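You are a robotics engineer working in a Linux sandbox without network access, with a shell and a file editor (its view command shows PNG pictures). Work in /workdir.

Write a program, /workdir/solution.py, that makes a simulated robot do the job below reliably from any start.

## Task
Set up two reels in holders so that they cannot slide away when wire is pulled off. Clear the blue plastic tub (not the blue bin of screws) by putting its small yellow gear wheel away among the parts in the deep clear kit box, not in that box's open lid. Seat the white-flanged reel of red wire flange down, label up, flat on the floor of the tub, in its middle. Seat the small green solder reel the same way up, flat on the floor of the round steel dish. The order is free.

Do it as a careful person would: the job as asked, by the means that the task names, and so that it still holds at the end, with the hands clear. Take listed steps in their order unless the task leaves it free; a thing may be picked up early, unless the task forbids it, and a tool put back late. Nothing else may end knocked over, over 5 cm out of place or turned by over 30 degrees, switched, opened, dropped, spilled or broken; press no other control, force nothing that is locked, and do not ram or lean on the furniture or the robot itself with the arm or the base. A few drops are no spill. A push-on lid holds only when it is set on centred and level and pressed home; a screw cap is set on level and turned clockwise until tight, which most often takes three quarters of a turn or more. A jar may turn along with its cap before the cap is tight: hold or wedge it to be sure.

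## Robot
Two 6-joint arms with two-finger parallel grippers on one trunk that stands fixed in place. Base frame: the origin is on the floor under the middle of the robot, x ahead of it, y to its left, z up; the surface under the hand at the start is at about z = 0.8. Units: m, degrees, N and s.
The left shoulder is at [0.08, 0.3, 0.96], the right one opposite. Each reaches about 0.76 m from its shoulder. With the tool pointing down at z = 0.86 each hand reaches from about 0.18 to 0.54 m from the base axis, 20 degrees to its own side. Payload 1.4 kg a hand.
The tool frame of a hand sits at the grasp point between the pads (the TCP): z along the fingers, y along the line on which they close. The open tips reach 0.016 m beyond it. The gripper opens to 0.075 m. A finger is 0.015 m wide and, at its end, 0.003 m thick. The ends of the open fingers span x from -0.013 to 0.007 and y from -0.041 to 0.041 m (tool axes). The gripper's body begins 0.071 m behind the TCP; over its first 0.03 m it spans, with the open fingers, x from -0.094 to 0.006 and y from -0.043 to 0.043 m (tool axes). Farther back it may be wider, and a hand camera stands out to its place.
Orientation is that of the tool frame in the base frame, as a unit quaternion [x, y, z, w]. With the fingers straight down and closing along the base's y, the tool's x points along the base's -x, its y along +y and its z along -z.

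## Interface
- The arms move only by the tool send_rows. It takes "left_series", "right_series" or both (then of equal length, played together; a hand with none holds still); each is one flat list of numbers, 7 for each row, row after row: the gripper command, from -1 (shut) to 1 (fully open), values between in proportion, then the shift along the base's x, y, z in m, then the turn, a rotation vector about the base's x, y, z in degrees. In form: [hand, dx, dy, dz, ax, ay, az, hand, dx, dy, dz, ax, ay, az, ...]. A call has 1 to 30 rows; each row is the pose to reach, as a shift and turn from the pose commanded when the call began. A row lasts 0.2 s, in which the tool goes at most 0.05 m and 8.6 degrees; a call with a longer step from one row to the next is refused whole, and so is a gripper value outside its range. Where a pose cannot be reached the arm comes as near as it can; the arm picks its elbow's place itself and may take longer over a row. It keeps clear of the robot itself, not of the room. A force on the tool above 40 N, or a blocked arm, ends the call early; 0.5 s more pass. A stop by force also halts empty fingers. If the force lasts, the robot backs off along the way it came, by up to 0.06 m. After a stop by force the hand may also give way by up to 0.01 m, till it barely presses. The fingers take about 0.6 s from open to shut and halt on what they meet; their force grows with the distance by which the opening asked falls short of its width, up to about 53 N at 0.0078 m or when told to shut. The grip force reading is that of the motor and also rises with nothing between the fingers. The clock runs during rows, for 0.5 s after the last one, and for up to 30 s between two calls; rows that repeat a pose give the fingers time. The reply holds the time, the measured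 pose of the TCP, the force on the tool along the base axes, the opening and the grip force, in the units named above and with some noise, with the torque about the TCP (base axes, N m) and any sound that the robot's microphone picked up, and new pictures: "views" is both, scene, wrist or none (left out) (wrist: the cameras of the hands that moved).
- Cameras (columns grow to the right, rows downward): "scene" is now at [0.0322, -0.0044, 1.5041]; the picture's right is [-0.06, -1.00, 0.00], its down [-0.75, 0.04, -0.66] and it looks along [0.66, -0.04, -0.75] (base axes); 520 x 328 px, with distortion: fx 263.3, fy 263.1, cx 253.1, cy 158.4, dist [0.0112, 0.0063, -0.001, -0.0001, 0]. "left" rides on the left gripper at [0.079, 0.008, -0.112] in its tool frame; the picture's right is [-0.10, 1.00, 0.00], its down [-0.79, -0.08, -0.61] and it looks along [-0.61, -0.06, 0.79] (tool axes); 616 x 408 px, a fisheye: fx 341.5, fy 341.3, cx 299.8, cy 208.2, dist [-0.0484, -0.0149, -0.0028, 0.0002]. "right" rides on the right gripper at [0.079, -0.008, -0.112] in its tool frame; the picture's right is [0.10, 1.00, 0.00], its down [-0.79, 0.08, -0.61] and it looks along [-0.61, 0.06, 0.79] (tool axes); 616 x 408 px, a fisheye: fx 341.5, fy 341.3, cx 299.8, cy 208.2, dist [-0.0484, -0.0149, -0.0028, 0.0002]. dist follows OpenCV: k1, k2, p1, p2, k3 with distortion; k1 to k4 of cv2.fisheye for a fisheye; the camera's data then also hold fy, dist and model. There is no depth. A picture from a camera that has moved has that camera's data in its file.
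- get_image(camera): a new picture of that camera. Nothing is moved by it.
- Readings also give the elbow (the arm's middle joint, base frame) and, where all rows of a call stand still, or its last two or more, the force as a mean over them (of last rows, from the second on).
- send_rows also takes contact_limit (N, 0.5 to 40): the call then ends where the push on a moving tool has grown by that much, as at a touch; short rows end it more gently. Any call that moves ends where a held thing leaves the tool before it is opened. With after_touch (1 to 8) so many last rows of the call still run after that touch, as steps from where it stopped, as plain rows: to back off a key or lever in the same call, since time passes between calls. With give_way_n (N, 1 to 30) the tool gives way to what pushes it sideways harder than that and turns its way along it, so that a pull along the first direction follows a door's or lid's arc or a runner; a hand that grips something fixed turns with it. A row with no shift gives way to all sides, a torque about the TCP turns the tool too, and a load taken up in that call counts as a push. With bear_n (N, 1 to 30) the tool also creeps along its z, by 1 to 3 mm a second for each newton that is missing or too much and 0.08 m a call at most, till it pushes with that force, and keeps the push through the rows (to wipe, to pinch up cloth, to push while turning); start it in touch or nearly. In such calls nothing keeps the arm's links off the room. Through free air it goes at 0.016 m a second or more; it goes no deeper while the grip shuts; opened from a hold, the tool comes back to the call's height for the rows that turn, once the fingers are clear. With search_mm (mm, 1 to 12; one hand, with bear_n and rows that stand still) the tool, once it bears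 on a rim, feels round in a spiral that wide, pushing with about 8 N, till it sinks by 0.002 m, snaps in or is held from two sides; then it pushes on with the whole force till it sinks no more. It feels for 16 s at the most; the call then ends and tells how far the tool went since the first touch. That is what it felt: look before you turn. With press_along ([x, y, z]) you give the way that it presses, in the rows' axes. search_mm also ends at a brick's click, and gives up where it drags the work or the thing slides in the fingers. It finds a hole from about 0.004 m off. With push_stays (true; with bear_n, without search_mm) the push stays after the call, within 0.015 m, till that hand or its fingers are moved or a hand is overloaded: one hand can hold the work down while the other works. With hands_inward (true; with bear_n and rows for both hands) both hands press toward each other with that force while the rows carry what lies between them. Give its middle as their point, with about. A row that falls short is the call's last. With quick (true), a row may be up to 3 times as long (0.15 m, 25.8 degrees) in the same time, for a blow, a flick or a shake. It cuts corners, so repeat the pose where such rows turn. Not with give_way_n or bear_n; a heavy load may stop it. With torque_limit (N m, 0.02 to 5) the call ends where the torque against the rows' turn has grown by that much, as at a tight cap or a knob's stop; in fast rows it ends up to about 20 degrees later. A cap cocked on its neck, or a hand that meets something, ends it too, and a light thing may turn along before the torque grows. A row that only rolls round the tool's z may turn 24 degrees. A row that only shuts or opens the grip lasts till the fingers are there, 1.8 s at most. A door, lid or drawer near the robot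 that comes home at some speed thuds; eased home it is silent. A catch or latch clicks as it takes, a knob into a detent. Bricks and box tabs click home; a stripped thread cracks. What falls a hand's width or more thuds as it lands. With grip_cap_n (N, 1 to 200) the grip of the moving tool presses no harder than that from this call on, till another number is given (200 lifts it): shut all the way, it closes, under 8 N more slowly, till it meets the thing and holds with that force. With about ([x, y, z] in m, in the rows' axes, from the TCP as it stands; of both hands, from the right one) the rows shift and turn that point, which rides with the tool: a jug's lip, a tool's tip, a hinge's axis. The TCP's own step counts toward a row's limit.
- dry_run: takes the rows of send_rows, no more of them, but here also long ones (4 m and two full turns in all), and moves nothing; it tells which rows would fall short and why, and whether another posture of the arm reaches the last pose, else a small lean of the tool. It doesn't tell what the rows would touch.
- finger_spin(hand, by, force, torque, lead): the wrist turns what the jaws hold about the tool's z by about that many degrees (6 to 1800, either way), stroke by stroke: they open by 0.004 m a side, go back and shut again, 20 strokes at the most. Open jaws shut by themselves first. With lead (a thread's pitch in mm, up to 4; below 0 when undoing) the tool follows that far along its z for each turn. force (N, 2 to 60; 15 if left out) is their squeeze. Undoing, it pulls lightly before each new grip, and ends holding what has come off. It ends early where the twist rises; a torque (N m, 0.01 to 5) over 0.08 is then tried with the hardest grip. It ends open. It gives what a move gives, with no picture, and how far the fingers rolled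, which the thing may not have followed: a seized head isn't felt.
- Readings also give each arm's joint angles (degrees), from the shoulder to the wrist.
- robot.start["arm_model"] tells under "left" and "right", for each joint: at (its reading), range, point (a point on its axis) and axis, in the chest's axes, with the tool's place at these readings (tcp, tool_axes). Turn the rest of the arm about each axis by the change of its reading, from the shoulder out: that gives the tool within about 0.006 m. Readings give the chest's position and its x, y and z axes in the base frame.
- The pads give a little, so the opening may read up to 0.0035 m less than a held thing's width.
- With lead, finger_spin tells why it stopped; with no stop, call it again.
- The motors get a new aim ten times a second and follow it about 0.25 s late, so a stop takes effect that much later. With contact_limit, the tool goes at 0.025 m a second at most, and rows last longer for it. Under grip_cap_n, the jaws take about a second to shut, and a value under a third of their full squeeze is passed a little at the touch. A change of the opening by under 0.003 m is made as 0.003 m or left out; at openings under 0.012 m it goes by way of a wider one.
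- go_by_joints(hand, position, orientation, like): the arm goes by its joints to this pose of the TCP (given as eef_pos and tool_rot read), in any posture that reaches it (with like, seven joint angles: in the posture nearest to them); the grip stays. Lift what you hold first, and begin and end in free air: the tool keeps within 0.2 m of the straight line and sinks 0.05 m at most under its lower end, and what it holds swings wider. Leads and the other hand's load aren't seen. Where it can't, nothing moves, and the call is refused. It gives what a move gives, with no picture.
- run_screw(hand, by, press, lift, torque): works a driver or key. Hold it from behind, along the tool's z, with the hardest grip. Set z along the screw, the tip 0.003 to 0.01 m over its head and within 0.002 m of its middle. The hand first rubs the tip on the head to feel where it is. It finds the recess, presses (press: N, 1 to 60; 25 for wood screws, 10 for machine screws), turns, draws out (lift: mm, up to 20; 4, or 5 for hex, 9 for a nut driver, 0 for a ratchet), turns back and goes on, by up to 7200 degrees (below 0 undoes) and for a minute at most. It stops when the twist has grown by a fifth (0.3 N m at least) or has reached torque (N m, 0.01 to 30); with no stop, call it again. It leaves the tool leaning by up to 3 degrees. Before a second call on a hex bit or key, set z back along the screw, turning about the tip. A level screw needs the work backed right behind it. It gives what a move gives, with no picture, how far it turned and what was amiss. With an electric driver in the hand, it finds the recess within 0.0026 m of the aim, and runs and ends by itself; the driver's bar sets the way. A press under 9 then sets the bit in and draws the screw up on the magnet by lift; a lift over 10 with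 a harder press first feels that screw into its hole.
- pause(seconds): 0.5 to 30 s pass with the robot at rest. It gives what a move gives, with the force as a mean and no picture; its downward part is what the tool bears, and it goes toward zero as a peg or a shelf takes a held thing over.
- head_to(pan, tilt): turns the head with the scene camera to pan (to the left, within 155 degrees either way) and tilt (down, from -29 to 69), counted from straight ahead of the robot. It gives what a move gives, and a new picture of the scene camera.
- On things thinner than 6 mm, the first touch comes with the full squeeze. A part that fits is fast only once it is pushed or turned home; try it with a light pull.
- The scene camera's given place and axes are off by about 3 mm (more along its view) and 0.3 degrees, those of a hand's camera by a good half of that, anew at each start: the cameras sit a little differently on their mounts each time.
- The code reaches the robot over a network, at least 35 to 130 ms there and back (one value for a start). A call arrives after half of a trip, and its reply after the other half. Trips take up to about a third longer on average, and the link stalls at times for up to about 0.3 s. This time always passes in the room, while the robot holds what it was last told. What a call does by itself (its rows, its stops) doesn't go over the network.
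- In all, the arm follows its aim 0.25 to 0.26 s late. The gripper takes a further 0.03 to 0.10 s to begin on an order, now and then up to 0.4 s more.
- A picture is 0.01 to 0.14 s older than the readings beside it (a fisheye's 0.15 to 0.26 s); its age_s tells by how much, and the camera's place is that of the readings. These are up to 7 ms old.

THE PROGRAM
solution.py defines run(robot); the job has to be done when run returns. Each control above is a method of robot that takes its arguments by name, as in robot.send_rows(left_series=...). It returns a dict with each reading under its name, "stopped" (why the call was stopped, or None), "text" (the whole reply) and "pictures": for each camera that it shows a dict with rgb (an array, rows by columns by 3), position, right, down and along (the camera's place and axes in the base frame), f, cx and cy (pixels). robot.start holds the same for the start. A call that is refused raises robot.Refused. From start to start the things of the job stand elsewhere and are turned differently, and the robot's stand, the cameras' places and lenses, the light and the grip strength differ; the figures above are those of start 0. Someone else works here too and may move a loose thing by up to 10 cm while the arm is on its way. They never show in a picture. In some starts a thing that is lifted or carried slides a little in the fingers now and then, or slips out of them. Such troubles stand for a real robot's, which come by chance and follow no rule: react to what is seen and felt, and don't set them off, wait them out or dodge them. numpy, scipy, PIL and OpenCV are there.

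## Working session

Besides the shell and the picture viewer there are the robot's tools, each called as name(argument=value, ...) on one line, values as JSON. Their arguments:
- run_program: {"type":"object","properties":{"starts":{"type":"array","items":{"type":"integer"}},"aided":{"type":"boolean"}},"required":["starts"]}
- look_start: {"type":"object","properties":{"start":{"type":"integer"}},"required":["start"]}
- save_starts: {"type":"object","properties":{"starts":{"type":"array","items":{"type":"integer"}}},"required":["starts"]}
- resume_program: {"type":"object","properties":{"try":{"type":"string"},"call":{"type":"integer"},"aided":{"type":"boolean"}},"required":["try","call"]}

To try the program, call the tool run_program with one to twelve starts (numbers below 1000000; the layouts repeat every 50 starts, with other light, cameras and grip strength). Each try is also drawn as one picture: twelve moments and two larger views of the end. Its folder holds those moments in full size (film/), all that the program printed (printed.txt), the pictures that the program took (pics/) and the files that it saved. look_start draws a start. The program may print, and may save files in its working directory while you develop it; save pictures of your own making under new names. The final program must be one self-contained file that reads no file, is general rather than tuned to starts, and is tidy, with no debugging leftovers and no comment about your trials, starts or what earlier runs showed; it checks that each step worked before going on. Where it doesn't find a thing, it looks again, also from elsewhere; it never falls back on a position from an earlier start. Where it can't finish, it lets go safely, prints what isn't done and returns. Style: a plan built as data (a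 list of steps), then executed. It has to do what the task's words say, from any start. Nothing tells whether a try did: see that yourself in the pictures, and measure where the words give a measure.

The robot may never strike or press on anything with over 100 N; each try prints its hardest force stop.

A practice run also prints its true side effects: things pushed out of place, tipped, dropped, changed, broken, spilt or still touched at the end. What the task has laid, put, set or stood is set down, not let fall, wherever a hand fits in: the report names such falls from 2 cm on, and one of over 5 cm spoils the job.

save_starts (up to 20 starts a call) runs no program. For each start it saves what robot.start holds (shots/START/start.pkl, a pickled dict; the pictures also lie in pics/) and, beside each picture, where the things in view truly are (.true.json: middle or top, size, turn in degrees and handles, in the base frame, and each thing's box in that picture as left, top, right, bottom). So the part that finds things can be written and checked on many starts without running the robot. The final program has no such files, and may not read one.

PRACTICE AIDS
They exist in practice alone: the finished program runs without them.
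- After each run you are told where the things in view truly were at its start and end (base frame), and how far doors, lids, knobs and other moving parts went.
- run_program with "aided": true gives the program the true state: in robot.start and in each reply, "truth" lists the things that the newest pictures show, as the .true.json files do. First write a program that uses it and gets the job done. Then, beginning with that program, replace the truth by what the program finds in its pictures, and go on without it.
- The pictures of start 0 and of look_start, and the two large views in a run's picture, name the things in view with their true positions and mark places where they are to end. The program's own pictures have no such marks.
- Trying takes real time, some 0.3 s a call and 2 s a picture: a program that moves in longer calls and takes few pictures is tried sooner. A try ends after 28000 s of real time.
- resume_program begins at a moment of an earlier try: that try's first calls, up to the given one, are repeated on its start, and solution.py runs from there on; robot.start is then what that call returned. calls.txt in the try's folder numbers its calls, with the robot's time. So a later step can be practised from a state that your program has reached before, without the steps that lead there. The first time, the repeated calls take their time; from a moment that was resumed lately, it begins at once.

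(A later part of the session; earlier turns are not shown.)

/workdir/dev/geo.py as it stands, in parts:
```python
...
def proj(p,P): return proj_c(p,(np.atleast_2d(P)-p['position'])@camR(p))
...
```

View /workdir/tmp/m.png

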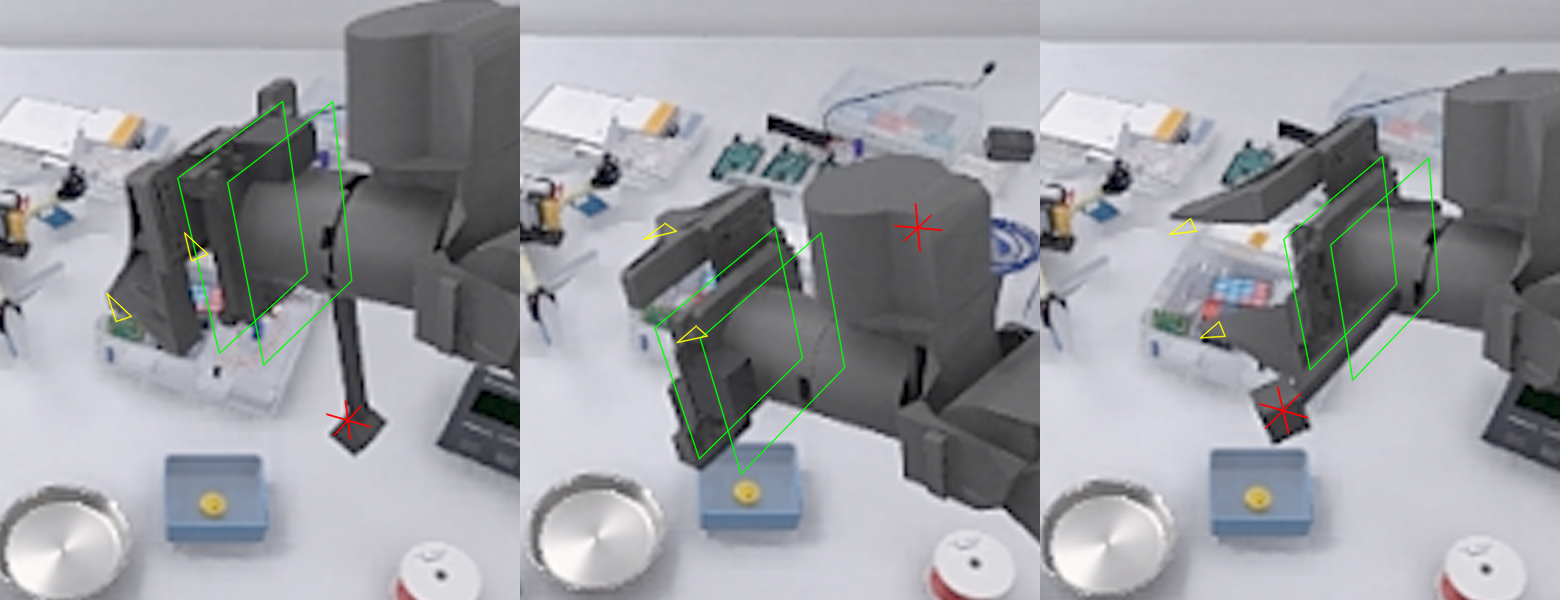

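```bash
cd /workdir
cat > dev/lg.py <<'E'
import pickle,glob
def pics(run,cam=None):
    L=pickle.load(open(f'/workdir/runs/{run}/log.pkl','rb')); T={}; out=[]
    for i,(tag,r) in enumerate(L):
        for t in r.get('truth') or []: T[t['name']]=t
        for c,p in (r.get('pictures') or {}).items():
            if cam is None or c in cam: out.append((i,tag,c,p,r,dict(T)))
    return out
E
python3 - <<'E'
import sys; sys.path.insert(0,'dev')
from geo import *; from lg import pics
ims=[]
for run in ('004_start1','004_start9'):
    P=pics(run,('left','right'))
    for n in('wire reel','plastic cell tub','solder reel','steel parts dish'):
        i,tag,c,p,r,T=[q for q in P if q[1]==n][-1]
        im=p['rgb'][:260,100:500,::-1]; ims.append(cv2.resize(im,None,fx=1.9,fy=1.5,interpolation=cv2.INTER_CUBIC)[:,:])
ims=[ims[i] for i in(0,4,1,5,2,6,3,7)]
cv2.imwrite('tmp/m.png',np.vstack([np.hstack(ims[i:i+2]) for i in range(0,8,2)]))
E
```

```text
(no output)
```

View /workdir/tmp/m.png

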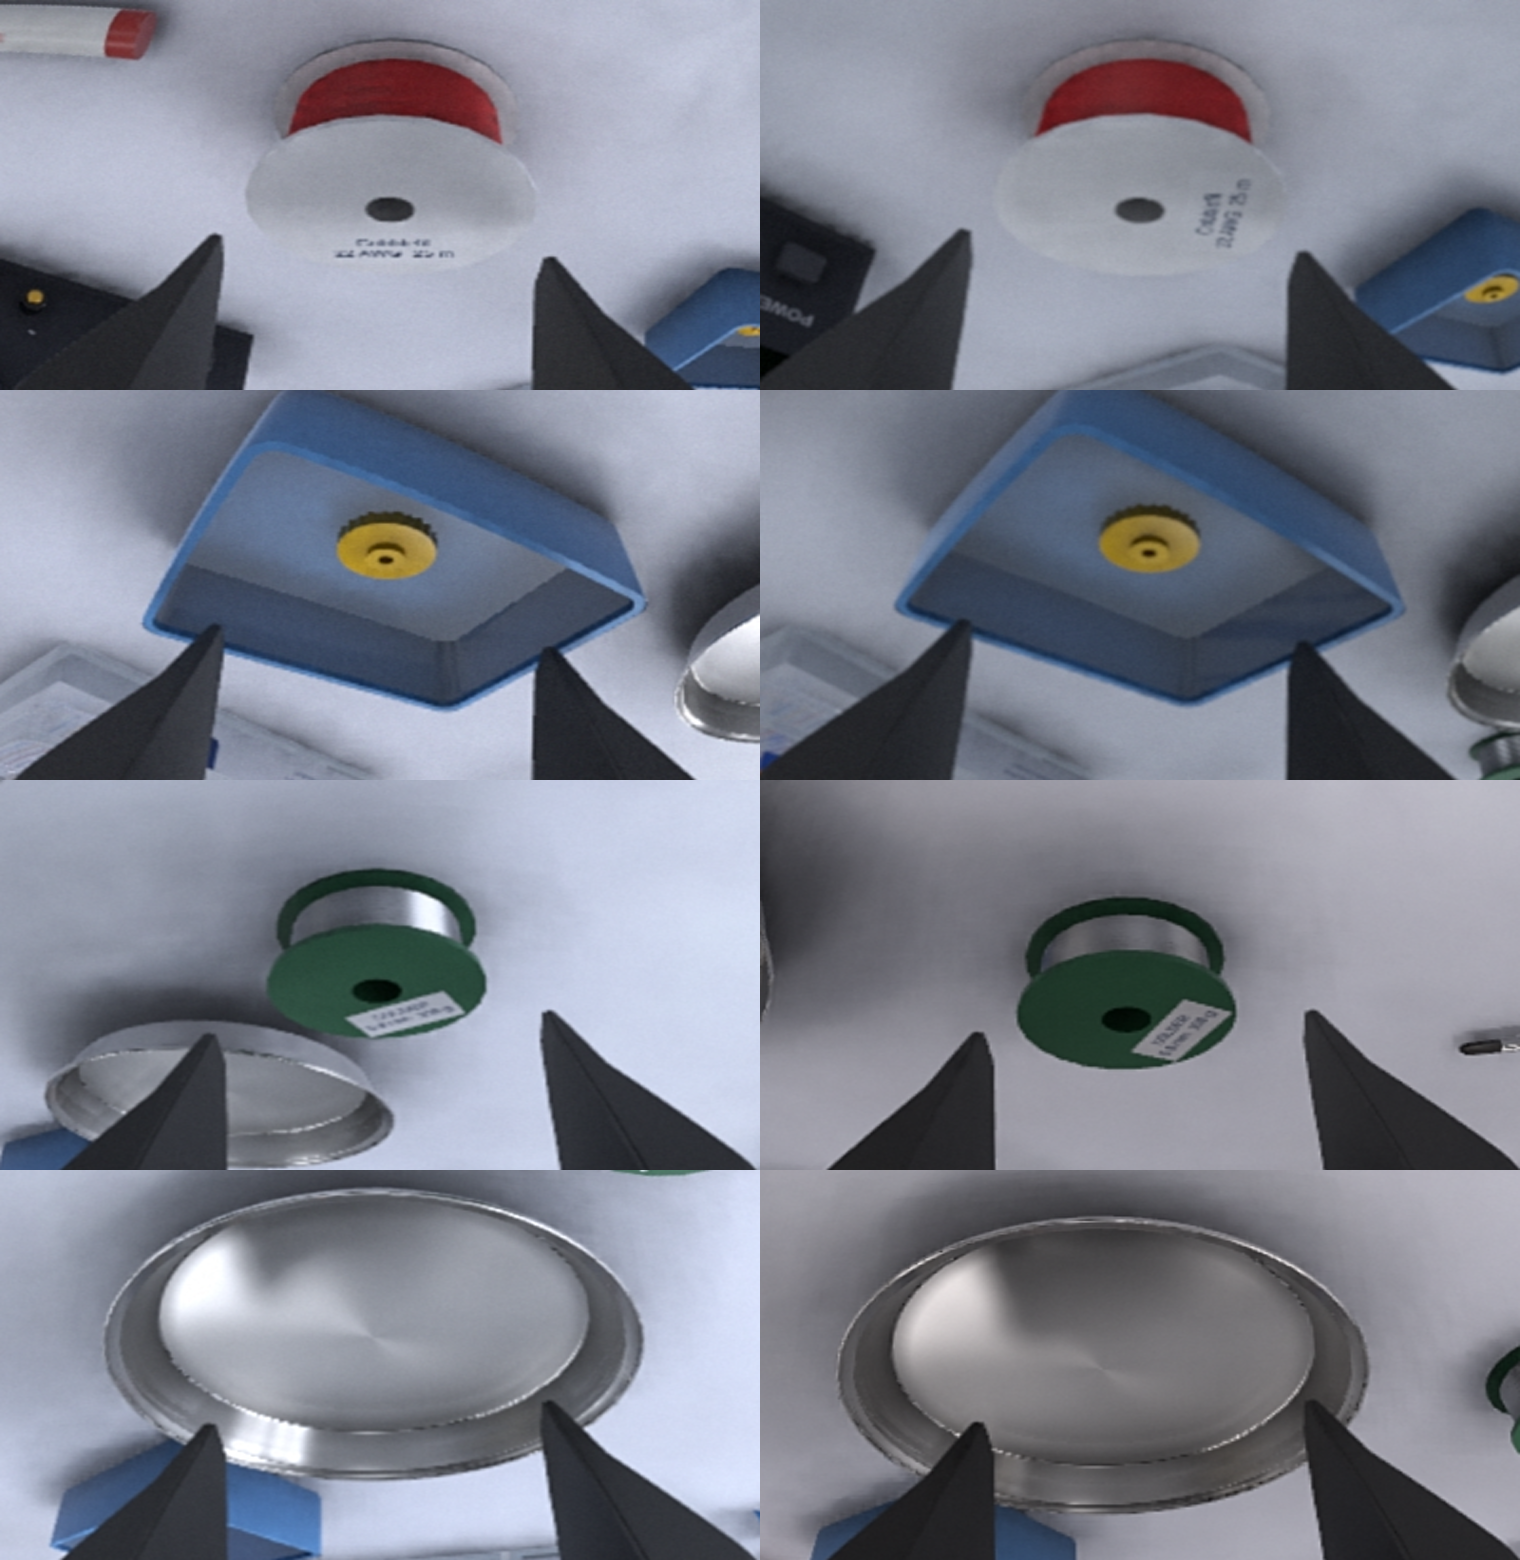

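```bash
cd /workdir; cat > tmp/a.py <<'E'
import sys; sys.path.insert(0,'dev')
from geo import *; from lg import pics
np.set_printoptions(precision=2,suppress=True,linewidth=200)
def bal(rgb):
    a=rgb.astype(np.float32); s=a[::4,::4].reshape(-1,3); l=s.mean(1)
    lo,hi=np.percentile(l,[60,92]); return a/np.median(s[(l>=lo)&(l<=hi)],0)
S={}
for s in range(40):
    d=pickle.load(open(f'shots/{s}/start.pkl','rb')); p=d['pictures']['scene']; a=bal(p['rgb'])
    T={t['name']:t for t in json.load(open(f'shots/{s}/pics/000_scene.true.json'))['things']}
    def add(n,P):
        uv=proj(p,P)[0]; S.setdefault(n,[]).append(cv2.getRectSubPix(a,(1,1),tuple(map(float,uv)))[0,0])
    c=np.array(T['plastic cell tub']['centre']); o=c-[.48,-.08,.818]
    add('tubwall',c+[-.042,0,0]); add('tubfloor',c+[.01,.025,-.014]); add('tubinner',c+[.04,0,0]); add('gear',c+[0,0,-.009]); add('table',c+[-.09,0,-.018])
    add('servo',o+[.69,-.139,.851]); add('keypad',o+[.745,-.07,.85]); add('packet',o+[.66,-.1,.838]); add('board',o+[.681,.012,.848]); add('joy',o+[.662,-.044,.851])
    w=np.array(T['wire reel']['centre']); e=p['position']-w; e[2]=0; e/=np.linalg.norm(e)
    add('wire',w+e*.029+[0,0,-.009]); add('flange',w+[.02,0,.023]); add('bore',w+[0,0,.023])
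    if 'solder reel' in T:
        w=np.array(T['solder reel']['centre']); y=np.radians(T['solder reel']['yaw']); add('solder',w+[-.016*np.sin(y),.016*np.cos(y),.014])
for n,v in S.items():
    v=np.array(v); l=v.mean(1); ch=v/l[:,None]
    print(f'{n:9s}',np.median(v,0),'lum',np.percentile(l,[10,50,90]),'chroma10',np.percentile(ch,10,0),'90',np.percentile(ch,90,0))
ims=[]
for run in('004_start4','004_start9'):
    P=pics(run,('scene',)); ims.append(cv2.resize(P[1][3]['rgb'][:,:,::-1],None,fx=1.5,fy=1.5,interpolation=cv2.INTER_CUBIC))
cv2.imwrite('tmp/m.png',np.hstack(ims))
E
python3 tmp/a.py
```

```text
tubwall   [0.3  0.4  0.53] lum [0.37 0.41 0.46] chroma10 [0.69 0.98 1.26] 90 [0.76 0.99 1.33]
tubfloor  [0.51 0.59 0.69] lum [0.57 0.6  0.63] chroma10 [0.84 0.99 1.13] 90 [0.88 1.   1.16]
tubinner  [0.36 0.43 0.53] lum [0.39 0.44 0.49] chroma10 [0.79 0.97 1.15] 90 [0.86 0.99 1.23]
gear      [0.92 0.73 0.18] lum [0.51 0.62 0.73] chroma10 [1.39 1.15 0.19] 90 [1.58 1.22 0.45]
table     [1.05 1.05 1.06] lum [0.98 1.05 1.1 ] chroma10 [0.99 0.99 1.  ] 90 [1.   1.   1.01]
servo     [0.23 0.34 0.59] lum [0.3  0.38 0.64] chroma10 [0.42 0.83 1.2 ] 90 [0.86 0.95 1.74]
keypad    [0.46 0.75 0.96] lum [0.65 0.73 0.79] chroma10 [0.58 1.02 1.29] 90 [0.69 1.05 1.37]
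packet    [0.86 0.84 0.87] lum [0.81 0.86 0.91] chroma10 [0.98 0.98 0.98] 90 [1.04 0.99 1.03]
board     [0.25 0.4  0.35] lum [0.24 0.34 0.61] chroma10 [0.61 1.05 1.01] 90 [0.93 1.3  1.11]
joy       [0.21 0.22 0.24] lum [0.15 0.22 0.34] chroma10 [0.91 0.96 1.03] 90 [0.98 1.01 1.12]
wire      [0.56 0.19 0.21] lum [0.26 0.34 0.46] chroma10 [1.35 0.48 0.55] 90 [1.96 0.82 0.83]
flange    [1.07 1.06 1.04] lum [0.85 1.06 1.14] chroma10 [0.99 1.   0.98] 90 [1.02 1.01 1.  ]
bore      [0.45 0.46 0.47] lum [0.24 0.46 0.96] chroma10 [0.96 0.97 0.98] 90 [1.01 1.01 1.07]
solder    [0.4  0.56 0.44] lum [0.33 0.47 0.6 ] chroma10 [0.77 1.1  0.94] 90 [0.93 1.29 0.98]
```

View /workdir/tmp/m.png

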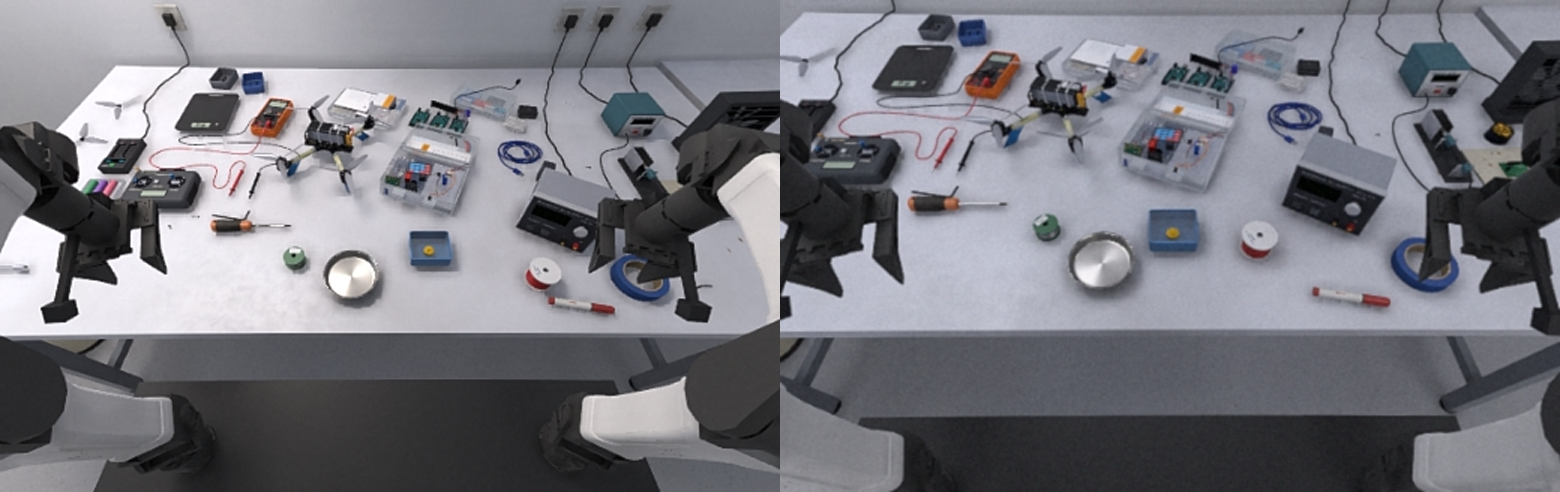

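```bash
cd /workdir; cat > tmp/a.py <<'E'
import sys; sys.path.insert(0,'dev')
from geo import *
np.set_printoptions(precision=4,suppress=True,linewidth=200)
out=[]
for cam in('right','left'):
    acc=[];M=[]
    for s in range(40):
        d=pickle.load(open(f'shots/{s}/start.pkl','rb')); p=d['pictures'][cam]
        R=Rot.from_quat(d[cam+'_tool_rot']).as_matrix(); P=np.array(d[cam+'_eef_pos'])
        M.append(np.r_[(p['position']-P)@R,p['along']@R,p['f'],p['cx'],p['cy'],p['rgb'].shape[1]])
        # virtual image on the tool plane through tips, facing nominal camera
        eye=np.array([.079,0,-.112]); o=np.array([0,0,.016]); n=(o-eye)/np.linalg.norm(o-eye); a=np.array([0,1.,0]); b=np.cross(n,a)
        u,v=np.meshgrid(np.arange(-.1,.1,.00015),np.arange(-.01,.04,.00015))
        Q=o+u[...,None]*a+v[...,None]*b
        uv=proj(p,P+Q.reshape(-1,3)@R.T).reshape(*u.shape,2).astype(np.float32)
        g=cv2.remap(p['rgb'].mean(2).astype(np.float32),uv[...,0],uv[...,1],cv2.INTER_CUBIC)
        acc.append(g)
    M=np.array(M); print(cam,M.mean(0),M.std(0))
    out+= [np.median(acc,0),acc[0]]
    m=np.median(acc,0); thr=(np.percentile(m,80)+np.percentile(m,10))/2
    for sgn in(-1,1):
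        side=(u[0]*sgn>0)
        for vv in(-.001,0,.0005,.001,.002,.004,.008,.012,.016,.02,.025):
            row=m[int(round((vv+.01)/.00015))]; k=np.where(side&(row<thr)&(abs(u[0])<.075))[0]
            if len(k): print(sgn,vv,round(abs(u[0,k]).min(),4),round(abs(u[0,k]).max(),4),end=' | ')
        print()
print(n,b)
cv2.imwrite('tmp/m.png',np.vstack(out))
E
python3 tmp/a.py
```

```text
right [  0.0789  -0.0078  -0.1128  -0.6092   0.0601   0.7908 341.5    299.8    208.2    616.    ] [0.0004 0.0003 0.0002 0.001  0.0012 0.0008 0.     0.     0.     0.    ]
-1 -0.001 0.0388 0.0444 | -1 0 0.0387 0.0451 | -1 0.0005 0.0387 0.0454 | -1 0.001 0.0385 0.0457 | -1 0.002 0.0384 0.0465 | -1 0.004 0.0382 0.048 | -1 0.008 0.0382 0.0508 | -1 0.012 0.0384 0.0541 | -1 0.016 0.0387 0.0585 | -1 0.02 0.0388 0.0631 | -1 0.025 0.0391 0.0709 | 
1 -0.001 0.0377 0.0444 | 1 0 0.0375 0.0455 | 1 0.0005 0.0375 0.0458 | 1 0.001 0.0374 0.0462 | 1 0.002 0.0371 0.0473 | 1 0.004 0.0368 0.0492 | 1 0.008 0.0369 0.0528 | 1 0.012 0.0374 0.0569 | 1 0.016 0.0375 0.062 | 1 0.02 0.0378 0.0675 | 1 0.025 0.0384 0.0747 | 
left [  0.0789   0.0078  -0.1131  -0.6092  -0.0602   0.7907 341.5    299.8    208.2    616.    ] [0.0003 0.0004 0.0002 0.001  0.0012 0.0008 0.     0.     0.     0.    ]
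-1 -0.001 0.0379 0.0463 | -1 0 0.0376 0.0474 | -1 0.0005 0.0379 0.0477 | -1 0.001 0.0379 0.0481 | -1 0.002 0.0379 0.049 | -1 0.004 0.0373 0.0507 | -1 0.008 0.0379 0.0544 | -1 0.012 0.0381 0.0591 | -1 0.016 0.0384 0.0639 | -1 0.02 0.0384 0.0693 | -1 0.025 0.0391 0.075 | 
1 -0.001 0.0378 0.0443 | 1 0 0.0378 0.045 | 1 0.0005 0.0377 0.0453 | 1 0.001 0.0375 0.0456 | 1 0.002 0.0375 0.0464 | 1 0.004 0.0374 0.0479 | 1 0.008 0.0375 0.0509 | 1 0.012 0.0377 0.0542 | 1 0.016 0.0381 0.0584 | 1 0.02 0.0383 0.0632 | 1 0.025 0.0386 0.0689 | 
[-0.5252  0.      0.851 ] [-0.851   0.     -0.5252][ WARN:0@5.874] global loadsave.cpp:1063 imwrite_ Unsupported depth image for selected encoder is fallbacked to CV_8U.
```

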